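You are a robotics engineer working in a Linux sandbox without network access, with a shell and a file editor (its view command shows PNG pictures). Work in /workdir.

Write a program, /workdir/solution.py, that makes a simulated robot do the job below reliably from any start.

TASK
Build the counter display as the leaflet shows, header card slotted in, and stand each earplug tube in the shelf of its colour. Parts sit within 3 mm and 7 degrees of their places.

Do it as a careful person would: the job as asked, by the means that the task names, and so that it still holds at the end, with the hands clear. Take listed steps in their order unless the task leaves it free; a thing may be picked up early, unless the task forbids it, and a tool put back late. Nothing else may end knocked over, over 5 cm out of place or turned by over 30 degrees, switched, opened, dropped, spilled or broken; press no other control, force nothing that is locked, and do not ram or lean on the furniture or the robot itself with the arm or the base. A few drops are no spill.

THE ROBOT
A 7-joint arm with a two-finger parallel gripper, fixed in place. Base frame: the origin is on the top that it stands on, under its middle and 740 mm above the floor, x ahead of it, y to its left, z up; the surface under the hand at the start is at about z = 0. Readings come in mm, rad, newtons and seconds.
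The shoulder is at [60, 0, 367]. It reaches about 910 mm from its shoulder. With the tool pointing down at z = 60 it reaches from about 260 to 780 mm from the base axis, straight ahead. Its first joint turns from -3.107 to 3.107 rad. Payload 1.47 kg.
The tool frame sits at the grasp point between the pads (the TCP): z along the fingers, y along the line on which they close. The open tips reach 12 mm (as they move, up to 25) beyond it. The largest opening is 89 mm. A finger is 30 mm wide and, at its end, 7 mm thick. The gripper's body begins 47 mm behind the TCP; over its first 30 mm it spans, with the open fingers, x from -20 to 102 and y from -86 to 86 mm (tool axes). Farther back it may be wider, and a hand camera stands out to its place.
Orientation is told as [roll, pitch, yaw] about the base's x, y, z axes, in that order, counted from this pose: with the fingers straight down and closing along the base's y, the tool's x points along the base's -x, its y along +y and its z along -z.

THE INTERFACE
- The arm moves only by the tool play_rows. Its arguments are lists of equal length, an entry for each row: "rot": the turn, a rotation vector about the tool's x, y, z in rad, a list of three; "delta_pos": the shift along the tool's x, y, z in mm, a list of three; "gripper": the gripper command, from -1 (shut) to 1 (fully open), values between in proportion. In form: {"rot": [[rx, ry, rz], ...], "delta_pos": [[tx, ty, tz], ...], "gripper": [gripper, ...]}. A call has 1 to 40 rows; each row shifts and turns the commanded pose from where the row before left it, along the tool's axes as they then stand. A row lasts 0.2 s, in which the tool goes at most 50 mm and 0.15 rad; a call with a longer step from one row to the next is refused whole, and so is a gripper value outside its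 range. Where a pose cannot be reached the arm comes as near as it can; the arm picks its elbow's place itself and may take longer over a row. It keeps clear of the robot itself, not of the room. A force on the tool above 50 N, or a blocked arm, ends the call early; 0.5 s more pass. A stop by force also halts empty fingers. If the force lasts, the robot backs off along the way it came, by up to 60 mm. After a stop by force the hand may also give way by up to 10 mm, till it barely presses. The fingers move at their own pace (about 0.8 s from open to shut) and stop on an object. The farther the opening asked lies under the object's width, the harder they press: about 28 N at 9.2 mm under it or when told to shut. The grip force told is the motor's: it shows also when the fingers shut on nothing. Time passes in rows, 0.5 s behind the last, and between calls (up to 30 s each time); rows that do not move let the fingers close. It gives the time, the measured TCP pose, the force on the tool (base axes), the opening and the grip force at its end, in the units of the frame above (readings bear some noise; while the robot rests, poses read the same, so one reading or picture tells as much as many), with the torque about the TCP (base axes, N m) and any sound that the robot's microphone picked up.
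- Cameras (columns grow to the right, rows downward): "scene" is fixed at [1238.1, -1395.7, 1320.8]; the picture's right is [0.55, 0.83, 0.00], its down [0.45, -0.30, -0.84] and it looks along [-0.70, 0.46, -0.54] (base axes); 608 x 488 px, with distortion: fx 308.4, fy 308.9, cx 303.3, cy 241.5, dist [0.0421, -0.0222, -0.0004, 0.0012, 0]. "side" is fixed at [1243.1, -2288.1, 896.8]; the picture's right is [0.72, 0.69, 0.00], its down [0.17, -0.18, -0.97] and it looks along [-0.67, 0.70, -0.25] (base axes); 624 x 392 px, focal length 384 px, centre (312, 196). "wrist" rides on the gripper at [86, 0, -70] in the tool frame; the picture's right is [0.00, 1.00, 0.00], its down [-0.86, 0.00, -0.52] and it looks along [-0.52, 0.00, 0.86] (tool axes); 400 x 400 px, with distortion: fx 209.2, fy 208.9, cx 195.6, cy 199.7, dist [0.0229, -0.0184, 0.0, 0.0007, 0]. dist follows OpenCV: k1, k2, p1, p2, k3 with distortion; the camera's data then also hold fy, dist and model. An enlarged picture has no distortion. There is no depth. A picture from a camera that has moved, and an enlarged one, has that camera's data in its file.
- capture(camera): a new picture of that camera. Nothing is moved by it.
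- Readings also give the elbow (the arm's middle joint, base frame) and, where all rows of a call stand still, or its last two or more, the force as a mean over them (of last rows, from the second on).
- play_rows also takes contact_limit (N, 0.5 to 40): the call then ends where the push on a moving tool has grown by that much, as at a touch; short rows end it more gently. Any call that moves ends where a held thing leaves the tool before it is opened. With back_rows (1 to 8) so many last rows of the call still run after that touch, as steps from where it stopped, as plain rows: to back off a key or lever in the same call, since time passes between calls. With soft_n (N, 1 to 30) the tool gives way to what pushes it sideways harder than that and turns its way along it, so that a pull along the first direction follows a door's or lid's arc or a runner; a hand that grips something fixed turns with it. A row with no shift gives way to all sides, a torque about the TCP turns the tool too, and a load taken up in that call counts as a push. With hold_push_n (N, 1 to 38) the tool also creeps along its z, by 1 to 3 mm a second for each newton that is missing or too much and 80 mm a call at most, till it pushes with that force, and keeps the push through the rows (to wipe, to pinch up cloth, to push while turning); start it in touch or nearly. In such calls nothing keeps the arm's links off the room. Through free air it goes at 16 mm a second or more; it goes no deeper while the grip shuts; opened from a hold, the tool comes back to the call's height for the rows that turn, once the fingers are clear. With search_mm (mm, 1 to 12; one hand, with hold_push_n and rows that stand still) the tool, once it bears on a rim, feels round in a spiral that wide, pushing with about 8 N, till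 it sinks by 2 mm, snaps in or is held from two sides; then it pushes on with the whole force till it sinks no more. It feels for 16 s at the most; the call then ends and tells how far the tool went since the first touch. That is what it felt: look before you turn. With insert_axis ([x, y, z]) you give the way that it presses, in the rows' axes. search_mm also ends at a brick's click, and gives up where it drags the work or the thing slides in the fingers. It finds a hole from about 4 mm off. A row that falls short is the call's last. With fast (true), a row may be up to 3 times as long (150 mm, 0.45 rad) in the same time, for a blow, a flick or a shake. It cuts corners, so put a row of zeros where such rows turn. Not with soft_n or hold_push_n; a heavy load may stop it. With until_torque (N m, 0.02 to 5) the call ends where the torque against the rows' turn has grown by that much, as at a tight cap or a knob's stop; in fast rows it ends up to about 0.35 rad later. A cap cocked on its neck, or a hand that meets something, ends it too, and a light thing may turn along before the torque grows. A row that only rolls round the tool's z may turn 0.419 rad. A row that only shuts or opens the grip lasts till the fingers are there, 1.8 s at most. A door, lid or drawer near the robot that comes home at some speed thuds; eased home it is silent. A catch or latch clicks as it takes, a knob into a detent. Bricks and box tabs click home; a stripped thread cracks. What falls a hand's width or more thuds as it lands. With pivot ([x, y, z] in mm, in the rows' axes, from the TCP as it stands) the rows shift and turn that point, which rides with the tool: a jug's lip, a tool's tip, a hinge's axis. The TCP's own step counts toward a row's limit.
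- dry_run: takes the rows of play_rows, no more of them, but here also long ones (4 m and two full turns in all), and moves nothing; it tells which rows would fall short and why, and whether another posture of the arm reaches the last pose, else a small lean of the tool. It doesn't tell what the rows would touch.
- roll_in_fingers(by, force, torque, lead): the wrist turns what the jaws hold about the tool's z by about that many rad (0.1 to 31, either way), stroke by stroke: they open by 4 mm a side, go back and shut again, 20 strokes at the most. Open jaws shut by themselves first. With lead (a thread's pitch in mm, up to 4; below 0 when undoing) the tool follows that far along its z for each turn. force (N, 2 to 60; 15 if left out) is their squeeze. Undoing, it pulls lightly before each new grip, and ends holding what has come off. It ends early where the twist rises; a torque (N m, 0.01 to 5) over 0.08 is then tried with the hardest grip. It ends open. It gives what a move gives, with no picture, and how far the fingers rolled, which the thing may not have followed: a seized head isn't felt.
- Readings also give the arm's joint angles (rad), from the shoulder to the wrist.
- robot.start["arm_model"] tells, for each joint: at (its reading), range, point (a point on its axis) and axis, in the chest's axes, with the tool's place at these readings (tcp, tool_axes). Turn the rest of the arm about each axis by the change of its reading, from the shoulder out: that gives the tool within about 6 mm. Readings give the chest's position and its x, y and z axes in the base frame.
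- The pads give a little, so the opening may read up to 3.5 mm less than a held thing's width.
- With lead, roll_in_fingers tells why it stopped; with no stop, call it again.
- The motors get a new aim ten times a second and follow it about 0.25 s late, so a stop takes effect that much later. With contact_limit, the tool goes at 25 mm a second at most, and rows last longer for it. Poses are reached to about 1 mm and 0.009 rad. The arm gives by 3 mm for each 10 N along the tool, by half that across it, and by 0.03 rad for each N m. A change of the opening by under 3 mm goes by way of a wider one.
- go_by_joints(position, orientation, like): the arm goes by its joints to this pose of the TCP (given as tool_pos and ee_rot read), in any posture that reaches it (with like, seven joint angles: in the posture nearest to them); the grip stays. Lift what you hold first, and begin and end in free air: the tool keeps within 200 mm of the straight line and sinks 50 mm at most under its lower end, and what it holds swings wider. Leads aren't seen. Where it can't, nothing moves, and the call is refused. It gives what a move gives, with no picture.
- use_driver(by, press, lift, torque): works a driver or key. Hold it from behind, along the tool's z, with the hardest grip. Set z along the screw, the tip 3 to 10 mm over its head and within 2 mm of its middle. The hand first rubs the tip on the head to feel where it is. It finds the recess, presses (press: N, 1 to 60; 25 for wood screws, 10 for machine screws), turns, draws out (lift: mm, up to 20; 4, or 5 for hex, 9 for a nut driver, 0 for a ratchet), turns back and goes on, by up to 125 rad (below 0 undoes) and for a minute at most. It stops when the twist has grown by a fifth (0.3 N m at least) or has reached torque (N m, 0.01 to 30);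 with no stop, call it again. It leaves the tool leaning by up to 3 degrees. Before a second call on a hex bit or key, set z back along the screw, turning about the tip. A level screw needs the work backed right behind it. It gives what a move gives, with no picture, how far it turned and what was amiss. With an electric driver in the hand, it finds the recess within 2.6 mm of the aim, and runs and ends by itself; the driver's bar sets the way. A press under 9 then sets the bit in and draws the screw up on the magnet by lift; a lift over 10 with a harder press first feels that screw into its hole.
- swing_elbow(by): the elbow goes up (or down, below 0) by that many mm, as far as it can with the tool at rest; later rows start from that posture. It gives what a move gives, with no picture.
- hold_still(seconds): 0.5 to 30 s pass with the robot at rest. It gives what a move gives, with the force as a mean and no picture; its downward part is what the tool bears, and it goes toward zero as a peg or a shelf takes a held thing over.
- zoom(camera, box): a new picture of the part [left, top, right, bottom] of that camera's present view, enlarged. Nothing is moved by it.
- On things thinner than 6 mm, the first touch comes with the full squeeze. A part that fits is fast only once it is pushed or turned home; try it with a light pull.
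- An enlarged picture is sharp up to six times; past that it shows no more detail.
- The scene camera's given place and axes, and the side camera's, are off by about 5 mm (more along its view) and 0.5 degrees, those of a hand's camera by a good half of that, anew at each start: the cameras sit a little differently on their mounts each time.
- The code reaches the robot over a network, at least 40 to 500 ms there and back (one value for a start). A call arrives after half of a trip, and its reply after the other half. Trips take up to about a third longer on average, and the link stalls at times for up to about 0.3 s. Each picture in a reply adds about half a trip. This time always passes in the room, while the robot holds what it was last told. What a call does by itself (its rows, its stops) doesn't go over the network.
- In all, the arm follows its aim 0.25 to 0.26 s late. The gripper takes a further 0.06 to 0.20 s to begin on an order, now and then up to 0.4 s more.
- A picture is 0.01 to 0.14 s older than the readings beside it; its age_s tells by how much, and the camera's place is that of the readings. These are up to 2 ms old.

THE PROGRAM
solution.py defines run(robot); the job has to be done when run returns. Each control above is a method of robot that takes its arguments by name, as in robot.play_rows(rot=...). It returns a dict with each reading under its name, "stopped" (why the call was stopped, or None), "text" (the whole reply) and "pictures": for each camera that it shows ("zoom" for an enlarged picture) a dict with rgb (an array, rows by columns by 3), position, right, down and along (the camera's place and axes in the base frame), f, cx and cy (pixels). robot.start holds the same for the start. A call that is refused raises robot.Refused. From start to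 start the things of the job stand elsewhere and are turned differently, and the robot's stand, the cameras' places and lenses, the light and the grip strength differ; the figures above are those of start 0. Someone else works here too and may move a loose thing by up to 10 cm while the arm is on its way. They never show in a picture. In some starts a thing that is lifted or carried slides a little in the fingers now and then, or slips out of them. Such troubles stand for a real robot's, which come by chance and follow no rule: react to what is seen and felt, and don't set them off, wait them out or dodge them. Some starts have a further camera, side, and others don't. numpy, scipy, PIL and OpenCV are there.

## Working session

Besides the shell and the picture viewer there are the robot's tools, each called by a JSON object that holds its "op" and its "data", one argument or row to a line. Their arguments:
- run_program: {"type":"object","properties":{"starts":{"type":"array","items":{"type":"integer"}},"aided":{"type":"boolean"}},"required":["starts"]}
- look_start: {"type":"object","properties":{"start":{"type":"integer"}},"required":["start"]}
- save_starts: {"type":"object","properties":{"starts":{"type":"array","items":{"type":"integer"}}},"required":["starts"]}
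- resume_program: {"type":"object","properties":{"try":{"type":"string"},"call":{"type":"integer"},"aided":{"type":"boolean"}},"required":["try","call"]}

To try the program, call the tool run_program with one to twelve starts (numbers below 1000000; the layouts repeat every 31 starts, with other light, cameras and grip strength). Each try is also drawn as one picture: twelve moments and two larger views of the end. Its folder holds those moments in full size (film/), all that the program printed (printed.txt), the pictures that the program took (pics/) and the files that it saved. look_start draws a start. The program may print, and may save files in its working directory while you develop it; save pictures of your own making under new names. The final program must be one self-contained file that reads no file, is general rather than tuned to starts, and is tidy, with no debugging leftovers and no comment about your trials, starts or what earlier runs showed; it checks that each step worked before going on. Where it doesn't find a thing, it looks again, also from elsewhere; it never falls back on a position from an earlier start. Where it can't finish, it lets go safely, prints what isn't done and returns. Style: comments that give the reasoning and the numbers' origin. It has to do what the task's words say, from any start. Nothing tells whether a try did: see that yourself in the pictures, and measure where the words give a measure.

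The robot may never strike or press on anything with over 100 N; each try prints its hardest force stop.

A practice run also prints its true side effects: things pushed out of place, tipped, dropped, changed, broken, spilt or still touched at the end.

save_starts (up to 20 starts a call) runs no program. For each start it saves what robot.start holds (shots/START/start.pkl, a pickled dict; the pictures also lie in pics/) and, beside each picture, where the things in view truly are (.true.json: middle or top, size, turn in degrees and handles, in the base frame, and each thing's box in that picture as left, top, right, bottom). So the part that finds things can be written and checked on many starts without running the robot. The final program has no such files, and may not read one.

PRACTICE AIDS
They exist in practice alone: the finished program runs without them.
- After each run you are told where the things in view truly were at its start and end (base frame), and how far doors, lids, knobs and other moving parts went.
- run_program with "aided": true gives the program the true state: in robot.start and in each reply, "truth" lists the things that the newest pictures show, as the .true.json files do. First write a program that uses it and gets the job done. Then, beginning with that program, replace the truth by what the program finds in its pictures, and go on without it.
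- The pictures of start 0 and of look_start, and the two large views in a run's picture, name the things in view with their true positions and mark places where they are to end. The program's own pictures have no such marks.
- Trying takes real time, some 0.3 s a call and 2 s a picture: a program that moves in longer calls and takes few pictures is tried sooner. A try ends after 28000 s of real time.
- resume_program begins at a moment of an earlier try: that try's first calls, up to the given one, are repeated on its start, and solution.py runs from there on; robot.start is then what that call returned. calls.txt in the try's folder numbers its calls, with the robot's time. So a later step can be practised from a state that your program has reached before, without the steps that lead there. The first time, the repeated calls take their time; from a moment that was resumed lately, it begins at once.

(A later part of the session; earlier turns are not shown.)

```bash
cd /workdir && cat src/c_boxes.py src/d_vision.py src/d_wedges.py
```

```text
# ---------------------------------------------------------------------------
# Solids.  Everything that can be touched or can hide something is a set of boxes.
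# ---------------------------------------------------------------------------
SIGNS = np.array(list(itertools.product((-1.0, 1.0), repeat=3)))


class Boxes:
    def __init__(self, poses, halves):
        self.poses, self.halves = np.reshape(poses, (-1, 4, 4)), np.reshape(halves, (-1, 3))

    @staticmethod
    def of(*spans):
        """From (x0, x1, y0, y1, z0, z1) for each box."""
        spans = np.reshape(spans, (-1, 3, 2)).astype(float)
        return Boxes([pose(s.mean(1)) for s in spans], np.abs(spans[..., 1] - spans[..., 0]) / 2)

    def at(self, T):
        return Boxes(T @ self.poses, self.halves)

    def grown(self, by):
        return Boxes(self.poses, self.halves + by)

    def __add__(self, other):
        return Boxes(np.concatenate([self.poses, other.poses]), np.concatenate([self.halves, other.halves]))

    def corners(self):
        return np.array([apply(T, SIGNS * half) for T, half in zip(self.poses, self.halves)])

    def distance(self, points):
        """From each point to each box; below zero inside."""
        local = np.einsum("nji,...nj->...ni", self.poses[:, :3, :3], points[..., None, :] - self.poses[:, :3, 3])
        over = np.abs(local) - self.halves
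        return np.linalg.norm(np.maximum(over, 0), axis=-1) + np.minimum(over.max(-1), 0)

    def clearance(self, placements, others, enough=30.0):
        """The least gap to the other boxes for each placement of these, by separating axes."""
        poses = np.asarray(placements)[:, None] @ self.poses
        radius = np.linalg.norm(self.halves, axis=1)[:, None]
        k, m, n = np.nonzero(others.distance(poses[..., :3, 3]) - radius < enough)
        A, B = poses[k, m, :3, :3].transpose(0, 2, 1), others.poses[n, :3, :3].transpose(0, 2, 1)
        axes = unit(np.concatenate([A, B, np.cross(A[:, :, None], B[:, None]).reshape(-1, 9, 3)], 1))
        apart = (np.abs(axes @ (poses[k, m, :3, 3] - others.poses[n, :3, 3])[..., None])
                 - np.abs(axes @ A.transpose(0, 2, 1)) @ self.halves[m, :, None]
                 - np.abs(axes @ B.transpose(0, 2, 1)) @ others.halves[n, :, None])[..., 0]
        apart[np.linalg.norm(axes, axis=2) < 0.5] = -np.inf  # parallel edges give no axis
        least = np.full(len(poses), float(enough))
        np.minimum.at(least, k, apart.max(1))
        return least


NOTHING = Boxes([], [])


def finger_boxes(opening):
    """Pads and links in the tool's frame, as measured in the cameras' pictures."""
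    inner, tip = opening / 2, tip_reach(opening)
    return Boxes.of(*[(-half, half, side * inner, side * (inner + thick), tip - low, tip - high)
                      for side in (-1, 1)
                      for half, thick, low, high in ((15.5, 7.5, 0, 39), (9, 15, 8, 40), (14, 20, 38, 53),
                                                     (14, 34, 53, 66), (15, max(42, 68 - inner), 63, 100))])


# The gripper's body, the box at its back, the camera with its stalk, and the wrist.
HAND_BODY = Boxes.of((-27, 27, -53, 53, -47, -85), (-40, 40, -56, 56, -85, -180), (-58, -30, -30, 30, -83, -123),
                     (72, 108, -18, 18, -60, -100), (30, 92, -13, 13, -88, -138), (-46, 46, -46, 46, -180, -295))


def hand_boxes(opening):
    return finger_boxes(opening) + HAND_BODY


# ---------------------------------------------------------------------------
# Pictures.  Only the wrist camera is used: it can go close, and its mounting
# error can be measured, since it stays the same however the hand is turned.
# ---------------------------------------------------------------------------
DIRECTIONS, FULL_EDGE = 8, 63  # in which a picture's edges are sorted; the strength of a perfect one


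def ramp(value, middle, width):
    return np.clip(0.5 + (value - middle) / width, 0, 1)


class Lens:
    """What all pictures share: the camera's pose on the tool and the colour cast."""

    def __init__(self, data, tool):
        axes = Rotation.from_matrix(np.array([data["right"], data["down"], data["along"]]).T).as_matrix()
        self.nominal = inv(tool) @ pose(data["position"], axes)
        self.mount, self.cast = self.nominal, np.zeros(2)

    def balance(self, pictures):
        """The table is grey and fills much of the view: its colour is the cast."""
        chroma = np.concatenate([p.chroma[p.light > 4] for p in pictures])
        for reach in (0.25, 0.12, 0.08, 0.08):
            self.cast = np.median(chroma[np.abs(chroma - self.cast).max(1) < reach], 0)
        for picture in pictures:
            picture.maps.clear()


class Picture:
    def __init__(self, data, lens, tool, opening):
        self.lens, self.tool, self.f = lens, tool, data["f"]
        self.centre = np.array([data["cx"], data["cy"]]) - 0.5  # counted from the first pixel's middle
        self.rgb = cv2.GaussianBlur(data["rgb"].astype(np.float32), (0, 0), 0.6)
        self.light, self.maps = np.log(self.rgb.mean(2) + 5), {}
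        self.hand = finger_boxes(opening).at(tool)

    @property
    def chroma(self):
        logs = np.log(self.rgb + 5)  # the offset keeps the grain of black things from counting as colour
        return logs[..., [0, 2]] - logs[..., 1:2]

    @property
    def camera(self):
        return self.tool @ self.lens.mount

    def project(self, points):
        """Pixels and depths."""
        p = apply(inv(self.camera), points)
        return self.centre + self.f * p[..., :2] / np.maximum(p[..., 2:], 1.0), p[..., 2]

    def feature(self, name):
        """A map that runs from 0 to 1 with how much a pixel looks like the named material.

        The limits lie midway between the materials' colours in log(R/G) and log(B/G)."""
        if name not in self.maps:
            r, b = np.moveaxis(self.chroma - self.lens.cast.astype(np.float32), 2, 0)
            self.maps[name] = {
                "red": lambda: ramp(np.minimum(r - 0.5, r + 0.6 * b - 0.38), 0, 0.2),
                "green": lambda: ramp(np.minimum.reduce([-r - 0.5 * b - 0.58, -r - 0.2, 0.1 - b]), 0, 0.16),
                "blue": lambda: ramp(np.minimum.reduce([b - r - 0.28, b - 0.08, 0.04 - r]), 0, 0.2),
                "wood": lambda: ramp(np.minimum.reduce([r - b - 0.25, r - 0.05, 0.25 - r - 0.6 * b]), 0, 0.16),
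                "navy": lambda: ramp(b - r + np.where(self.light < np.median(self.light) - 0.5, 0.1, -0.12), 0, 0.2),
                "warm": lambda: (self.rgb[..., 0] - self.rgb[..., 2]) / 60,
                "cold": lambda: (self.rgb[..., 2] - self.rgb[..., 0]) / 60,
                "brown": lambda: r / 0.12,
                "dark": lambda: -self.light / 0.35,
            }[name]().astype(np.float32)
        return self.maps[name]

    def edge_strength(self, reach):
        """For each direction, a map of how much more of an edge there is within `reach` pixels than all round.

        The maps are kept in bytes, with FULL_EDGE for a perfect edge, since there are many of them."""
        reach = int(round(1.6 ** round(np.log(reach) / np.log(1.6)))) if reach > 0.8 else 0
        if "edges" not in self.maps:
            logs = np.log(self.rgb + 12)
            gx, gy = (cv2.Sobel(logs, -1, *order, scale=1 / 8) for order in ((1, 0), (0, 1)))
            angles = 2 * np.pi * np.arange(DIRECTIONS, dtype=np.float32)[:, None, None] / DIRECTIONS
            power = (gx ** 2 + gy ** 2).sum(2)
            aligned = (np.cos(angles) * (gy ** 2 - gx ** 2).sum(2) - np.sin(angles) * 2 * (gx * gy).sum(2)) / (power + 1e-9)
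            strength = ramp(aligned, 0.7, 0.4) * np.sqrt(power) / (np.sqrt(power) + 0.03)
            self.maps["edges"] = np.rint(FULL_EDGE * strength).astype(np.uint8)
        if reach not in self.maps:
            disc = cv2.getStructuringElement(cv2.MORPH_ELLIPSE, (2 * (reach // 2) + 1,) * 2)
            near = [cv2.GaussianBlur(cv2.dilate(layer, disc).astype(np.float32), (0, 0), 0.5 + reach / 2)
                    for layer in self.maps["edges"]]
            above = np.array([layer - cv2.blur(layer, (6 * reach + 15,) * 2) for layer in near])
            self.maps[reach] = np.rint(above * (2 - 0.5 ** reach)).astype(np.int8)
        return self.maps[reach]

    @staticmethod
    def read(image, pixels, outside=np.nan):
        """The image's values at any pixels."""
        places = np.moveaxis(pixels[..., ::-1], -1, 0)
        if image.ndim == 3:
            return np.stack([Picture.read(image[..., c], pixels, outside) for c in range(image.shape[2])], -1)
        return ndimage.map_coordinates(image, places, order=1, cval=outside, prefilter=False)

    def depths(self, boxes):
        """The depth, for each pixel, of the nearest of the boxes and the hand itself."""
        boxes, size = boxes + self.hand, np.array(self.light.shape[::-1])
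        nearest = np.full(self.light.shape, 1e4, np.float32)
        nearest[int(max(0, self.centre[1] + 0.64 * self.f)):] = 0  # the camera's own housing
        for T, half, corners in zip(boxes.poses, boxes.halves, boxes.corners()):
            pixels, depth = self.project(corners)
            low, high = (np.clip(edge, 0, size).astype(int) for edge in (pixels.min(0), pixels.max(0) + 2))
            if depth.max() < 1 or (high <= low).any():
                continue
            view = (inv(T) @ self.camera).astype(np.float32)
            u, v = (((np.arange(low[i], high[i]) - self.centre[i]) / self.f).astype(np.float32) for i in (0, 1))
            enter, leave = 0, np.inf
            for row, reach in zip(view, half.astype(np.float32)):
                slope = 1 / (u * row[0] + v[:, None] * row[1] + row[2] + 1e-9)
                one, other = (-reach - row[3]) * slope, (reach - row[3]) * slope
                enter, leave = np.maximum(enter, np.minimum(one, other)), np.minimum(leave, np.maximum(one, other))
            window = nearest[low[1]:high[1], low[0]:high[0]]
            np.minimum(window, np.where(enter < leave, enter, np.inf), out=window)
        return ndimage.minimum_filter(nearest, 5)  # a little wider, for blur and small errors

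    def outline(self, corners, spacing):
        """Points along the outline of a convex solid, and the outward directions in the picture."""
        pixels, depth = self.project(corners)
        if depth.min() < 15:
            return np.zeros((0, 3)), np.zeros((0, 2))
        ring = cv2.convexHull(pixels.astype(np.float32), returnPoints=False)[:, 0]
        ring = np.append(ring, ring[0])
        run = np.append(0, np.cumsum(np.linalg.norm(np.diff(pixels[ring], axis=0), axis=1)))
        marks = np.arange(0.5, run[-1], max(2.0, spacing * self.f / depth.mean()))
        edge = np.searchsorted(run, marks) - 1
        share = ((marks - run[edge]) / (run[edge + 1] - run[edge]))[:, None]
        a, b = ring[edge], ring[edge + 1]
        return corners[a] + share * (corners[b] - corners[a]), unit(pixels[b] - pixels[a])[:, ::-1] * [1, -1]

    def edges(self, feature, pixels, outward, reach):
        """How far outward, within `reach` pixels, the feature ends; NaN where it doesn't."""
        offsets = np.arange(-np.ceil(reach) - 4, np.ceil(reach) + 5)
        line = pixels[:, None] + offsets[:, None] * outward[:, None]
        value, rgb = np.nan_to_num(self.read(self.feature(feature), line), nan=-99), self.read(self.rgb, line, 0)
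        fall = np.where(value[:, 6:-2] > -99, value[:, 2:-6] - value[:, 6:-2], 0)
        steep = np.linalg.norm(rgb[:, 2:] - rgb[:, :-2], axis=2)
        near = 1 - 0.4 * (offsets[4:-4] / (reach + 1)) ** 2
        best = (np.clip(fall, 0, 1) * near * steep[:, 3:-3] ** 0.3).argmax(1)
        # A colour limit is crossed off the true edge; the steepest change of the raw colour is not.
        around = best[:, None] + np.arange(1, 6)
        weight = np.take_along_axis(steep, around, 1) ** 3 + 1e-9
        found = (weight * offsets[around + 1]).sum(1) / weight.sum(1)
        return np.where(fall[np.arange(len(best)), best] > 0.4, found, np.nan)


class Fit(collections.namedtuple("Fit", "pose found sought")):
    """A pose, with how much of the thing's edges was found there and how much was sought."""

    @property
    def share(self):
        return self.found / np.maximum(self.sought, 1e-6)

    @property
    def score(self):
        return self.found - 0.08 * self.sought  # an edge that is missing counts against


def fit(pictures, shapes, guess, leeway, reaches=(6, 3, 1.5), hiding=NOTHING, lens_leeway=None, spacing=2.0):
    """Moves a thing so that its outlines lie on the edges in the pictures.

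    shapes: (feature, corners of a convex solid in the thing's frame).
    leeway: how far the thing may be from the guess, along and about its own axes.
    reaches: how far (mm) edges are sought, round by round.  With lens_leeway the camera's
    mounting error is fitted too.  Tells the pose and how much of the outline was found."""
    T, lens = guess.copy(), lens_leeway and pictures[0].lens
    stiffness = 1 / np.append(leeway, lens_leeway or [1e-6] * 6) ** 2
    covers = [picture.depths(hiding) for picture in pictures]
    for reach in reaches:
        rows, misses, noises, sought = [], [], [], 0
        for picture, cover in zip(pictures, covers):
            for feature, corners in shapes:
                points, outward = picture.outline(apply(T, corners), spacing)
                pixels, depth = picture.project(points)
                seen = picture.read(cover, pixels, 0) > depth - 4
                if not seen.any():
                    continue
                points, outward, pixels, depth = points[seen], outward[seen], pixels[seen], depth[seen]
                scale = depth / picture.f
                found = picture.edges(feature, pixels, outward, max(2.0, reach / scale.mean()))
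                # An edge point spans a plane with the camera; the outline's point has to lie in it.
                plane = np.column_stack([outward, -((outward * (pixels - picture.centre)).sum(1) + found) / picture.f])
                plane, local = unit(plane), apply(inv(picture.camera), points)
                own = plane @ picture.camera[:3, :3].T @ guess[:3, :3]
                lever = (points - T[:3, 3]) @ guess[:3, :3]
                good = np.isfinite(found)
                rows.append(np.hstack([own, np.cross(lever, own), -plane, -np.cross(local, plane)])[good])
                misses.append((plane * local).sum(1)[good])
                noises.append(np.hypot(0.5 * scale, 0.15)[good])
                sought += len(points)
        if sum(map(len, misses)) < 8:
            return Fit(guess, 0, sought)
        rows, misses, noises = (np.concatenate(x) for x in (rows, misses, noises))
        offset, error = inv(guess) @ T, inv(lens.nominal) @ lens.mount if lens else np.eye(4)
        so_far = np.concatenate([offset[:3, 3], turn_of(offset), error[:3, 3], turn_of(error)])
        step = np.zeros(12)
        for slack in np.linspace(reach / 2, reach / 10, 6):
            # Neighbouring points err alike, so eight of them count as one.
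            weight = 1 / (8 * noises ** 2) / (1 + ((misses + rows @ step) / np.hypot(slack, noises)) ** 2) ** 2
            step = -np.linalg.solve(rows.T * weight @ rows + np.diag(stiffness),
                                    rows.T @ (weight * misses) + stiffness * so_far)
        T = guess @ pose(offset[:3, 3] + step[:3], turn(step[3:6]) @ offset[:3, :3])
        if lens:
            lens.mount = lens.mount @ pose(step[6:9], turn(step[9:]))
    found = np.sum(np.abs(misses + rows @ step) < 2 * noises + 0.3)
    return Fit(T, found, sought)


# ---------------------------------------------------------------------------
# Matching a part's edges.  This needs no colour, so it also works in shade, for wood on wood,
# and for a thing that is half hidden between the fingers.
# ---------------------------------------------------------------------------
WIDE = 1000.0              # a face whose edges never seem to run together
FLAT = (1, 1, 0, 0, 0, 1)  # the freedom of a thing that slides on the table


def edge_points(starts, ends, faces, others, facing, spacing):
    """Rows of: point, direction, the normals of the two faces that meet there (as long as the faces are wide),
    the least and the most of them that face the eye when the edge shows, and the length that the point stands for."""
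    rows = []
    for start, end, face, other, limits in zip(starts, ends, faces, others, np.broadcast_to(facing, (len(starts), 2))):
        length = np.linalg.norm(end - start)
        count = int(np.ceil(length / spacing))
        rows += [[*start + (i + 0.5) / count * (end - start), *unit(end - start), *face, *other, *limits, length / count]
                 for i in range(count)]
    return np.array(rows, np.float32)


def walls(outline, z):
    """The sides of an anticlockwise outline: their starts, ends and outward normals."""
    starts = np.column_stack([outline, np.full(len(outline), z)])
    ends = np.roll(starts, -1, 0)
    return starts, ends, unit(np.cross(ends - starts, EZ))


def rim(outline, z, slopes, facing=(1, 2), spacing=3.0, widths=(WIDE, WIDE)):
    """An edge along the outline, between faces whose normals rise by these angles (degrees)."""
    starts, ends, outward = walls(outline, z)
    faces = [width * (np.cos(a) * outward + np.sin(a) * EZ) for a, width in zip(np.radians(slopes), widths)]
    return edge_points(starts, ends, *faces, facing, spacing)


def uprights(outline, low, high, spacing=3.0):
    """The edges up a prism's wall.  Where the wall is round, only its silhouette shows."""
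    starts, _, after = walls(outline, low)
    before = np.roll(after, 1, 0)
    bend = np.cross(before, after)[:, 2]
    return edge_points(starts, starts + (high - low) * EZ, WIDE * before, WIDE * after,
                       np.column_stack([1 + (bend < -0.6), 1 + (np.abs(bend) > 0.6)]), spacing)


def plate(outline, half, spacing, axes=np.eye(3)):
    """The edges of a plate, whose own x, y and z lie along the given axes."""
    outline = np.array(outline, float)
    rows = np.vstack([rim(outline, way * half, (0, way * 90), spacing=spacing, widths=(2 * half, WIDE)) for way in (1, -1)]
                     + [uprights(outline, -half, half, spacing)])
    rows[:, :12] = (rows[:, :12].reshape(-1, 3) @ axes).reshape(-1, 12)
    return rows


class EdgeSearch:
    """Rates poses of a thing by how well its edges lie on edges of the same direction in the pictures."""

    def __init__(self, pictures, thing, hiding=NOTHING, edges=None):
        self.pictures, self.thing, self.hiding = pictures, thing, hiding
        self.edges = thing.edges if edges is None else edges
        self.covers = [picture.depths(hiding) for picture in pictures]
        self.random = np.random.default_rng(0)

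    def ignore(self, solids):
        """The outlines of these convex solids are accounted for, and are no sign of the thing."""
        for (picture, cover), corners in itertools.product(zip(self.pictures, self.covers), solids):
            pixels, depth = picture.project(corners)
            if depth.min() > 15:
                cv2.polylines(cover, [cv2.convexHull(pixels.round().astype(np.int32))], True, 0, 3)

    def evidence(self, poses, reach):
        """For all poses at once: the length of edge (mm) that is found within `reach` mm, and the length sought."""
        every = max(1, int(reach))
        edges, found, sought = self.edges[::every], np.zeros(len(poses)), np.zeros(len(poses))
        points, directions, *faces = (edges[:, i:i + 3].T.copy() for i in (0, 3, 6, 9))
        for picture, cover in zip(self.pictures, self.covers):
            views = (inv(picture.camera) @ poses).astype(np.float32)
            pixels = picture.project(placed(poses[::1 + len(poses) // 50], self.thing.corners))[0].reshape(-1, 2)
            if (pixels.max(0) < 0).any() or (pixels.min(0) > cover.shape[::-1]).any():
                continue
            distance = max(60, np.median(views[:, 2, 3]))
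            strength = picture.edge_strength(reach * picture.f / distance)
            for batch in np.array_split(np.arange(len(poses)), 1 + len(poses) * len(edges) // 30000):
                R, t = views[batch, :3, :3].transpose(1, 0, 2).copy(), views[batch, :3, 3].T[..., None]
                eye = -(R * t).sum(0)
                one, other = ((eye @ face - (face * points).sum(0)) / distance for face in faces)  # the faces' seeming widths
                facing = (one > 0).astype(np.int8) + (other > 0)
                shown = np.flatnonzero((facing >= edges[:, 12]) & (facing <= edges[:, 13]))
                x, y, depth = (R @ points + t).reshape(3, -1).take(shown, 1)
                dx, dy, dz = (R @ directions).reshape(3, -1).take(shown, 1)
                x, y = x / np.maximum(depth, 1), y / np.maximum(depth, 1)
                dx, dy = dx - x * dz, dy - y * dz
                column, row = (np.rint(float(picture.centre[i]) + picture.f * v).astype(int) for i, v in enumerate((x, y)))
                seen = (column >= 0) & (column < cover.shape[1]) & (row >= 0) & (row < cover.shape[0]) & (depth > 15)
                pixel, (which, edge) = (row * cover.shape[1] + column) * seen, np.divmod(shown, len(edges))
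                seen &= cover.take(pixel) > depth - 4
                length = seen * edges[:, 14].take(edge) * np.minimum(np.sqrt(dx * dx + dy * dy), 1) * every
                # The far edge of a face that is seen at a glance merges with the near one, and must not count again.
                length *= np.minimum(np.maximum(one, other).take(shown) / (2 * reach + 3 * distance / picture.f), 1) ** 2
                direction = np.rint(np.arctan2(dy, dx) * (DIRECTIONS / np.pi)).astype(int) % DIRECTIONS
                found[batch] += np.bincount(which, length * strength.take(direction * cover.size + pixel), len(batch))
                sought[batch] += np.bincount(which, length, len(batch))
        return Fit(poses, found / FULL_EDGE, sought)

    def best(self, poses, reach, free=np.ones(6), axes=np.eye(3), penalty=lambda poses: 0):
        """Begins from the poses and, with a reach that shrinks to 0.3 mm, varies the best of them at random.

        free: how freely they shift along and turn about the given axes."""
        poses, free = np.reshape(poses, (-1, 4, 4)), np.asarray(free)
        for step in np.geomspace(reach, 0.3, 4 + int(3 * np.log(reach / 0.3))):
            fits = self.evidence(poses, step)
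            order = np.argsort(penalty(poses) - fits.score)[:4000]
            best = Fit(*(field[order[0]] for field in fits))
            # Of poses that are alike only the best goes on, so that no one guess crowds out the others.
            cells = np.rint(placed(poses[order], self.thing.marks).reshape(len(order), -1) / (5 * step))
            unlike = np.sort(np.unique(cells, axis=0, return_index=True)[1])[:int(min(200, 8 + 50 * step))]
            poses = np.repeat(poses[order[unlike]], max(24, 300 // len(unlike)), 0)
            noise = self.random.normal(0, 0.4 * step, (2, len(poses), 3))
            noise[:, ::len(poses) // len(unlike)] = 0
            spin = np.einsum("nij,nj->ni", poses[:, :3, :3], noise[1] / self.thing.sway)
            poses = moved(poses, (noise[0] * free[:3]) @ axes.T, (spin @ axes * free[3:]) @ axes.T,
                          placed(poses, self.thing.marks).mean(1))
        return best
```

```bash
cd /workdir && cat src/e_parts.py src/f_find.py
```

```text
# ---------------------------------------------------------------------------
# The parts.  Sizes are measured from close-up pictures of them.  The board's frame has
# its origin on the table under the plinth's middle, x to the right and y to the leaflet.
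# ---------------------------------------------------------------------------
COLOURS = ("red", "green", "blue")
BOARD_TOP, PLINTH_TOP, SLOT_FLOOR = 11.0, 27.0, 16.0
SLOT_X = 75.0                                     # of the plinth's, the shelves' and the card's slots
STEPS = ((-46.0, 24.0), (-8.0, 49.0), (30.0, 74.0))  # a side's tabs (y) and the steps under them (z)
FORK_Y, FORK_FLOOR, NOTCH_TOP = 57.0, 100.0, 22.0
HOLES_X, HOLE_DEPTH, HOLE_RADIUS = (-40.0, 0.0, 40.0), 12.0, 9.8
SHELF_HALF = np.array([90.0, 17.0, 7.5])
TUBE_RADIUS, TUBE_HALF, TUBE_SEAM = 9.0, 23.5, 10.5
SIDE_HOLDERS_X, CARD_HOLDER = (-170.0, -250.0), (-210.0, 112.0)


def block(*span):
    return Boxes.of(span).corners()[0]


def prism(outline, low, high):
    return np.array([(x, y, z) for x, y in outline for z in (low, high)])


def circle(radius, count=24):
    angles = np.arange(count) * 2 * np.pi / count
    return radius * np.column_stack([np.cos(angles), np.sin(angles)])


SHELF_OUTLINE = np.array([circle(3, 12)[(3 * k + i) % 12] + corner * (SHELF_HALF[:2] - 3)
                          for k, corner in enumerate(((1, 1), (-1, 1), (-1, -1), (1, -1))) for i in range(4)])
BOARD = (-340, 340, -140, 140, 0, BOARD_TOP)
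RACKS = ((110.5, 321, -126.4, -94, BOARD_TOP, 21.6), (-299.7, -131.2, -126.4, -94, BOARD_TOP, 21.6))
HOLDERS = tuple((x - 12, x + 12, -73, 73, BOARD_TOP, 21) for x in SIDE_HOLDERS_X) + (
    (-260, -158, 102, 123, BOARD_TOP, 23),)
PLINTH = (-95, 95, -80, 80, BOARD_TOP, PLINTH_TOP)
FITTINGS = Boxes.of(*RACKS, *HOLDERS, PLINTH, (-105, 105, -90, 90, BOARD_TOP, 19))
BOARD_SHAPES = [("warm", block(*BOARD[:4], BOARD_TOP - 0.1, BOARD_TOP))] + [("cold", block(*r)) for r in RACKS]
SLOTS = Boxes.of(*[(x - 3.7, x + 3.7, -66.3, 66.3, top - 0.6, top - 0.5)  # their mouths: the plinth's, then the holders'
                   for top, places in ((PLINTH_TOP, (-SLOT_X, SLOT_X)), (21, SIDE_HOLDERS_X)) for x in places])
PLINTH_SHAPES = [("brown", block(*PLINTH))] + [("dark", mouth) for mouth in SLOTS.corners()[:2]]
ROBOT_BOXES = (Boxes.of((-150, 139, -134, 217, 0, 104), (8, 112, -52, 52, 104, 430))  # its plate, column and mast
               + Boxes.of((-30, 30, -30, 30, 104, 950)).at(level(*MAST, 0)))
TABLE = Boxes.of((-1500, 1500, -1500, 1500, -100, 0))
WALL = Boxes.of((-900, 900, 390, 490, 0, 1200))

# The leaflet's frame: origin where its sheet, leaning back by 30 degrees, would meet the table.
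SHEET = pose(axes=turn(EX * np.pi / 3))
LEAFLET_BOXES = Boxes.of((-211, 211, 4, 306, -8, 0)).at(SHEET) + Boxes.of((-211, 211, 5, 197, 0, 6))
DRAWINGS = [apply(SHEET, prism(outline, -0.1, 0)) for outline in (
    ((60, 17), (141, 17), (141, 86), (60, 86)),                            # the display from above
    ((-137, 37), (-93, 17), (-64, 39), (-68, 77), (-114, 93), (-121, 68)),  # the finished display
    ((-197, 220), (-140, 197), (-105, 224), (-162, 249)))]                 # the plinth
STEP_DRAWINGS = apply(SHEET, block(-205, 205, 100, 280, -0.1, 0))
DRAWN_ROWS = (31.5, 48.0, 64.5)  # of the three shelves in the view from above, front to back


class Thing:
    """A loose part: its pose is None while it isn't known; `last` is where it was known to be before that.

    boxes, corners, edges: its solid, its convex hull and its edges.
    marks: a few points that tell its poses apart; inside: points that show its colour.
    sway: the lever (mm) with which a turn about each of its axes shows.
    depth: how far it goes down from where it may first touch the display."""
    swing = 0.06     # by about how much it turns when it slides in the fingers
    steepest = 0.85  # the most that the tool may lean when it sets the thing in
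    sure = 0.3       # the share of its edges that shows when it is there; a wrong place gives half of that
    unseen_slide = 0.0

    def __init__(self, colour):
        self.colour, self.pose, self.last, self.placed = colour, None, None, False
        self.put_downs = 0

    def lose(self):
        self.last = self.last if self.pose is None else self.pose
        self.pose, self.placed = None, False

    def alike(self, T):
        """The poses that can't be told from T."""
        return T[None]

    def lookalikes(self, T):
        """The poses that only a close look tells from T."""
        return [T]

    def __str__(self):
        return f"{self.colour} {type(self).__name__.lower()}"


class Side(Thing):
    """Origin in the middle of its foot, x across its thickness, y towards the post."""
    boxes = Boxes.of(*[(-2.5, 2.5, y - 19, 65, 0, z) for y, z in STEPS],
                     *[(-2.5, 2.5, y - 8, y + 8, z, z + 14) for y, z in STEPS], (-2.5, 2.5, 49, 65, 74, 130))
    corners = prism(((-65, 0), (65, 0), (65, 130), (49, 130), (-65, 33)), -2.5, 2.5)[:, [2, 0, 1]]
    edges = plate([(-65, 0), (65, 0), (65, 130), (59, 130), (59, 100), (55, 100), (55, 130), (49, 130)] + [
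        (y + dy, z + dz) for y, z in STEPS[::-1]
        for dy, dz in ((19, 0), (8, 0), (8, 12), (6, 14), (-6, 14), (-8, 12), (-8, 0), (-19, 0))],
        2.5, 2.5, np.array([EY, EZ, EX]))
    marks, sway = np.array([(0, -65, 0), (0, 65, 0), (0, 57, 130.0)]), np.array([80, 65, 65])
    inside = np.array([(0, y, z) for y in np.linspace(-55, 55, 8) for z in (8, 30 + 0.5 * y)])
    normal, depth, seated_within, steepest = EX, PLINTH_TOP - SLOT_FLOOR, 4.0, 1.25


class Card(Thing):
    """Origin in the middle of its foot, the print facing -y."""
    boxes = Boxes.of((-95, 95, -1.5, 1.5, 10, 80), (-50, 50, -1.5, 1.5, 0, 10))
    corners = prism(((-95, 10), (-50, 0), (50, 0), (95, 10), (95, 80), (-95, 80)), -1.5, 1.5)[:, [0, 2, 1]]
    edges = plate([(x * way, z) for way in (1, -1) for x, z in (
        (50, 0), (50, 10), (72, 10), (72, 22), (78, 22), (78, 10), (95, 10), (95, 80))[::way]],
        1.5, 4.0, np.array([EX, EZ, -EY]))
    marks, sway = np.array([(-95, 0, 60), (95, 0, 60), (0, 0, 0.0)]), np.array([40, 95, 95])
    inside = grid(np.linspace(-80, 80, 9), [0], (18, 26, 72, 76)).reshape(-1, 3)  # between the lines of print
    normal, depth, seated_within = EY, 40.0, 3.5
    unseen_slide = 23.0  # the hand's camera sees it edgeways, and can't tell how far down it hangs

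    def __str__(self):
        return "header card"


class Shelf(Thing):
    """Origin in its middle, x along it, the holes facing +z."""
    boxes = Boxes([np.eye(4)], [SHELF_HALF])
    corners = prism(SHELF_OUTLINE, -SHELF_HALF[2], SHELF_HALF[2])
    edges = np.vstack([plate(SHELF_OUTLINE, SHELF_HALF[2], 3.0)]
                      + [rim(circle(HOLE_RADIUS) + (x, 0), SHELF_HALF[2] - 1, (90, 90)) for x in HOLES_X])
    marks, sway = np.array([(-90, 0, -10), (90, 0, -10), (0, 0, 20.0)]), np.array([17, 90, 90])
    inside = grid(np.linspace(-86, 86, 9), (-13, 0, 13), [SHELF_HALF[2] - 1]).reshape(-1, 3)
    depth, seated_within = 14.0, 2.5
    length, rests = EX, (0.0, 0.0, 0.0, np.pi / 2)  # its long axis; turns about y in which a search by colour begins

    def alike(self, T):
        return np.array([T, T @ pose(axes=turn(EZ * np.pi))])

    def lookalikes(self, T):
        """A coloured strip may be any of its long faces, level or rolled."""
        return [T @ pose(axes=turn(EX * i * np.pi / 8)) for i in range(16)]


class Tube(Thing):
    """Origin in the middle of its body, z towards the cap with its ring."""
    boxes = (Boxes([level(0, 0, i * np.pi / 3) for i in range(3)], [(8.5, 4.9, TUBE_HALF)] * 3)  # a hexagon
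             + Boxes.of((-4, 4, -4, 4, TUBE_HALF, TUBE_HALF + 7)))
    corners = prism(circle(TUBE_RADIUS), -TUBE_HALF, TUBE_HALF)
    edges = np.vstack([uprights(circle(TUBE_RADIUS), -22.5, 22.2),
                       rim(circle(8.0), -23.5, (-90, -45)), rim(circle(TUBE_RADIUS), -22.5, (-45, 0), (1, 1)),
                       rim(circle(7.5), 23.7, (90, 45)), rim(circle(TUBE_RADIUS), 22.2, (45, 0), (1, 1)),
                       *[rim(circle(TUBE_RADIUS), TUBE_SEAM + z, (0, 0)) for z in (-0.6, 0.6)]])
    marks, sway = np.outer((-TUBE_HALF, TUBE_HALF), EZ), np.array([20, 20, np.inf])
    inside = np.vstack([prism(circle(6.5, 4), -20, 20), prism(circle(6.5, 4), -7, 7), prism([(0, 0)], -14, 14)])
    depth, seated_within, sure, swing = HOLE_DEPTH, 5.0, 0.4, 0.25
    length, rests = EZ, (0.0, 0.0, 0.9, np.pi / 2)

    def alike(self, T):
        """Turned about its axis; if it leans or lies, beginning where its y is level."""
        first = np.arctan2(T[2, 1], T[2, 0]) if abs(T[2, 2]) < 0.98 else 0.0
        return np.array([T @ pose(axes=turn(EZ * (first + i * np.pi / 12))) for i in range(24)])

    def lookalikes(self, T):
        """Its cap may be at either end, but it can't stand on the ring."""
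        return [guess for guess in (T, T @ pose(axes=turn(EX * np.pi))) if guess[2, 2] > -0.8]


# ---------------------------------------------------------------------------
# Finding things in sets of pictures
# ---------------------------------------------------------------------------
SLIDING = (20, 20, 0.1, 1e-4, 1e-4, 0.1)  # the leeway of a thing that lies flat


def seen_values(pictures, covers, images, points):
    """Each picture's value at the points, 0 where they are hidden or out of view."""
    values = []
    for picture, cover, image in zip(pictures, covers, images):
        pixels, depth = picture.project(points)
        column, row = (np.clip(pixels[..., i] + 0.5, 0, cover.shape[1 - i] - 1).astype(int) for i in (0, 1))
        seen = (np.abs(pixels[..., 0] - column) < 1) & (np.abs(pixels[..., 1] - row) < 1) & (depth > 15)
        seen &= cover[row, column] > depth - 3
        values.append(image[row, column] * (seen if image.ndim == 2 else seen[..., None]))
    return values


def agreement(values):
    """From -1 to 1: how well the pictures that have a say agree; a lone one counts for little."""
    return sum(values) / (sum(np.abs(v) for v in values) + 1.2)


def find_board(pictures):
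    """Slides the board's plan, wood with grey racks on it, over a map of where wood is seen."""
    cell, span = 6.0, np.arange(-1020, 1021, 6.0)
    points = grid(span, span, [BOARD_TOP])[:, :, 0]
    images = [(2 * p.feature("wood") - 1) * (1 - sum(p.feature(c) for c in COLOURS)) for p in pictures]
    wood = agreement(seen_values(pictures, [p.depths(ROBOT_BOXES) for p in pictures], images, points))
    window, best = grid(*[np.arange(-70, 71) * cell] * 2, [BOARD_TOP - 1])[:, :, 0], (0.0, None)
    for yaw in np.radians(np.arange(-180, 180, 4)):
        local = window @ turn(EZ * yaw)
        edge = Boxes.of(BOARD).distance(local)[..., 0]
        plan = np.where(edge < 0, 1.0, np.where(edge < 30, -2.0, 0.0))
        plan[(Boxes.of(*RACKS).distance(local + 5 * EZ) < 0).any(-1)] = -4.0
        match = cv2.filter2D(wood, -1, plan / np.abs(plan).sum(), borderType=cv2.BORDER_CONSTANT)
        if match.max() > best[0]:
            best = match.max(), level(*points.reshape(-1, 3)[match.argmax(), :2], yaw)
    if best[0] < 0.15:
        return None
    board = fit(pictures, BOARD_SHAPES, best[1], SLIDING, (25, 15, 8, 5), ROBOT_BOXES, spacing=6)
    return board.pose if board.share > 0.2 else None


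def find_leaflet(pictures, board, hiding):
    """Seeks the leaflet behind the board by its three darkest drawings."""
    inner = np.vstack([d.mean(0) + share * (d[::2] - d.mean(0)) for d in DRAWINGS for share in (0.3, 0.75)])
    outer = np.vstack([d.mean(0) + 1.35 * (d[::2] - d.mean(0)) for d in DRAWINGS])
    guesses = np.array([board @ level(*g) for g in grid(
        np.arange(-180, 181, 9), np.arange(130, 281, 7), np.arange(-0.24, 0.25, 0.08)).reshape(-1, 3)])
    front = [p for p in pictures if apply(inv(board @ level(0, 175, 0) @ SHEET), p.camera[:3, 3])[2] > 120]
    covers = [p.depths(hiding) for p in front]
    images = [np.clip(4 * (p.light - ndimage.maximum_filter(p.light, 45)) + 1.6, -1, 1) for p in front]

    def paper(points):
        return agreement(seen_values(front, covers, images, placed(guesses, points))).mean(1)

    if not front:
        return None
    guess = guesses[(paper(outer) - paper(inner)).argmax()]
    leaflet = fit(front, [("dark", d) for d in DRAWINGS], guess, SLIDING, (12, 8, 4, 3), hiding, spacing=4)
    return leaflet.pose if leaflet.share > 0.4 else None


def read_order(pictures, leaflet, hiding):
    """The shelves' colours from front to back, as the leaflet's view from above shows them."""
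    rows = apply(leaflet @ SHEET, grid(np.arange(68, 135, 4.0), DRAWN_ROWS, [0.0])[:, :, 0])
    images = [np.stack([p.feature(c) for c in COLOURS], -1) for p in pictures]
    counts = sum(seen_values(pictures, [p.depths(hiding) for p in pictures], images, rows)).sum(0)
    order = [COLOURS[i] for i in counts.argmax(1)]
    return order if len(set(order)) == 3 and (counts.max(1) > 0.6 * counts.sum(1) + 2).all() else None


class ColourSearch:
    """Finds shelves and tubes as the places that show their colour from every direction."""

    def __init__(self, pictures, hiding, space):
        self.pictures, self.hiding = pictures, hiding
        self.covers = [p.depths(hiding) for p in pictures]
        self.votes = []
        for picture in pictures:
            colours = np.stack([picture.feature(c) for c in COLOURS], -1)
            # A pixel of another part's colour has no say: that part may stand in front.
            self.votes.append(np.where(colours > 0.5, 1, np.where(colours.max(2, keepdims=True) > 0.5, 0, -1)).astype(np.int8))
        self.space = space[self.score(space).max(1) > 0.2]
        self.random = np.random.default_rng(0)

    def score(self, points, channel=slice(None)):
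        return agreement(seen_values(self.pictures, self.covers, [v[..., channel] for v in self.votes], points))

    def explain(self, corners, channel=slice(None)):
        """Colour inside this solid's outline is accounted for and points to nothing else."""
        for picture, vote in zip(self.pictures, self.votes):
            pixels, depth = picture.project(corners)
            if depth.min() > 15:
                mask = np.zeros(vote.shape[:2], np.uint8)
                cv2.fillConvexPoly(mask, cv2.convexHull(pixels.round().astype(np.int32)), 1)
                mask = cv2.dilate(mask, np.ones((5, 5))) > 0
                vote[mask, channel] = np.minimum(vote[mask, channel], 0)

    def guesses(self, thing):
        """Poses in which the thing would fill a patch of its colour, by a random search; none if there is no patch."""
        channel, count = COLOURS.index(thing.colour), 3000
        seeds = self.space[self.score(self.space, channel) > 0.3]
        if len(seeds) < 3:
            return []
        poses = np.tile(np.eye(4), (count, 1, 1))
        poses[:, :3, :3] = (turn(np.outer(self.random.uniform(0, 2 * np.pi, count), EZ))
                            @ turn(np.outer(self.random.choice(thing.rests, count), EY)))
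        poses[:, :3, 3] = self.random.choice(seeds, count)
        for spread in (8, 6, 5, 4, 3, 2, 1.5, 1, 0):
            points = placed(poses, thing.inside)
            scores = np.where(points[..., 2] > 0, self.score(points, channel), -1).mean(1)
            poses = np.repeat(poses[np.argsort(-scores)[:int(5 + 5 * spread)]], 16, 0)
            noise = self.random.normal(0, 0.6 * spread, (len(poses), 6))
            noise[::16] = 0
            poses[:, :3, :3] = poses[:, :3, :3] @ turn(noise[:, 3:] / np.maximum(thing.sway, 20))
            poses[:, :3, 3] += noise[:, :3]
        # The patch may be too high, since nothing is seen from below, and cut short by something of its colour.
        return [guess for T in poses[::16] for sunk, along in itertools.product((0, 5, 10), (0, -8, 8, -16, 16))
                for guess in thing.lookalikes(shifted(T, along * T[:3, :3] @ thing.length - sunk * EZ)) if scores.max() > 0.25]

    def find(self, thing, match):
        """The thing's pose or None.  `match` fits its edges; a patch that is something else is passed over."""
        edges = EdgeSearch(self.pictures, thing, self.hiding)
        for _ in range(4):
            if not (guesses := self.guesses(thing)):
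                break
            seen = match(edges, guesses, 4.0)
            real = plausible(edges, seen)
            self.explain(apply(seen.pose if real else guesses[0], thing.corners), COLOURS.index(thing.colour))
            if real:
                return seen.pose
        return None


def tipped(plate, T, spread, most, random):
    """Random poses in which a side or the card has shifted from T and tipped over its lower edge by up to `most`."""
    count, foot = int(2500 * spread * np.sqrt(most)), np.append(apply(T, plate.marks).mean(0)[:2], apply(T, plate.corners)[:, 2].min())
    tips = np.outer(random.uniform(-most, most, count), unit(np.cross(T[:3, :3] @ plate.normal, EZ)))
    shifts, turns = spread * random.normal(size=(2, count, 3))
    return moved(moved(T, 0, tips, foot), shifts * [1, 1, 0.2], turns * [0.003, 0.003, 0.01], foot)


def tumbled(plate, spread, random, count=100000):
    """Random poses in which a side or the card lies about flat, near where it was last known to be."""
    middle = plate.marks.mean(0)
    faces_up = np.array([pose(axes=turning(plate.normal, way * EZ)) @ pose(-middle) for way in (1, -1)])
    poses = faces_up[random.integers(2, size=count)]
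    leans = 0.12 * random.standard_cauchy((count, 1)) * unit(random.normal(size=(count, 3)) * [1, 1, 0])
    poses = moved(moved(poses, 0, np.outer(random.uniform(0, 2 * np.pi, count), EZ), np.zeros(3)), 0, leans, np.zeros(3))
    poses[:, :2, 3] += apply(plate.last, middle)[:2] + random.normal(0, spread, (count, 2))
    poses[:, 2, 3] += random.uniform(0, PLINTH_TOP, count) - placed(poses, plate.corners)[..., 2].min(1)
    return poses


def apart(thing, A, B):
    """How far the thing moves from the one pose to the other."""
    return np.linalg.norm(apply(A, thing.marks) - apply(B, thing.marks), axis=1).max()


def plausible(search, seen):
    """What is real shows its edges and its colour, and rests on something without being sunk in it."""
    thing, solids = search.thing, search.hiding + TABLE
    points, middle = apply(seen.pose, thing.edges[:, :3]), apply(seen.pose, thing.marks.mean(0))
    return (seen.share > 0.6 * thing.sure and points[:, 2].min() > -5
            and solids.distance(points).min() < 7 and solids.distance(middle).min() > -2
            and coloured_share(search.pictures, thing, seen.pose, search.hiding) > 0.45)


def still_there(pictures, thing, hiding):
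    seen = EdgeSearch(pictures, thing, hiding).best(thing.pose, 2.5, FLAT)
    return (seen.share > 0.7 * thing.sure and apart(thing, seen.pose, thing.pose) < 3
            and coloured_share(pictures, thing, seen.pose, hiding) > 0.6)


def coloured_share(pictures, thing, T, hiding):
    """How much of what should be seen of the thing shows its colour."""
    covers, points = [p.depths(hiding) for p in pictures], apply(T, thing.inside)
    seen = sum(seen_values(pictures, covers, [np.ones(p.light.shape) for p in pictures], points)).sum()
    return sum(seen_values(pictures, covers, [p.feature(thing.colour) for p in pictures], points)).sum() / seen if seen else 1.0
```

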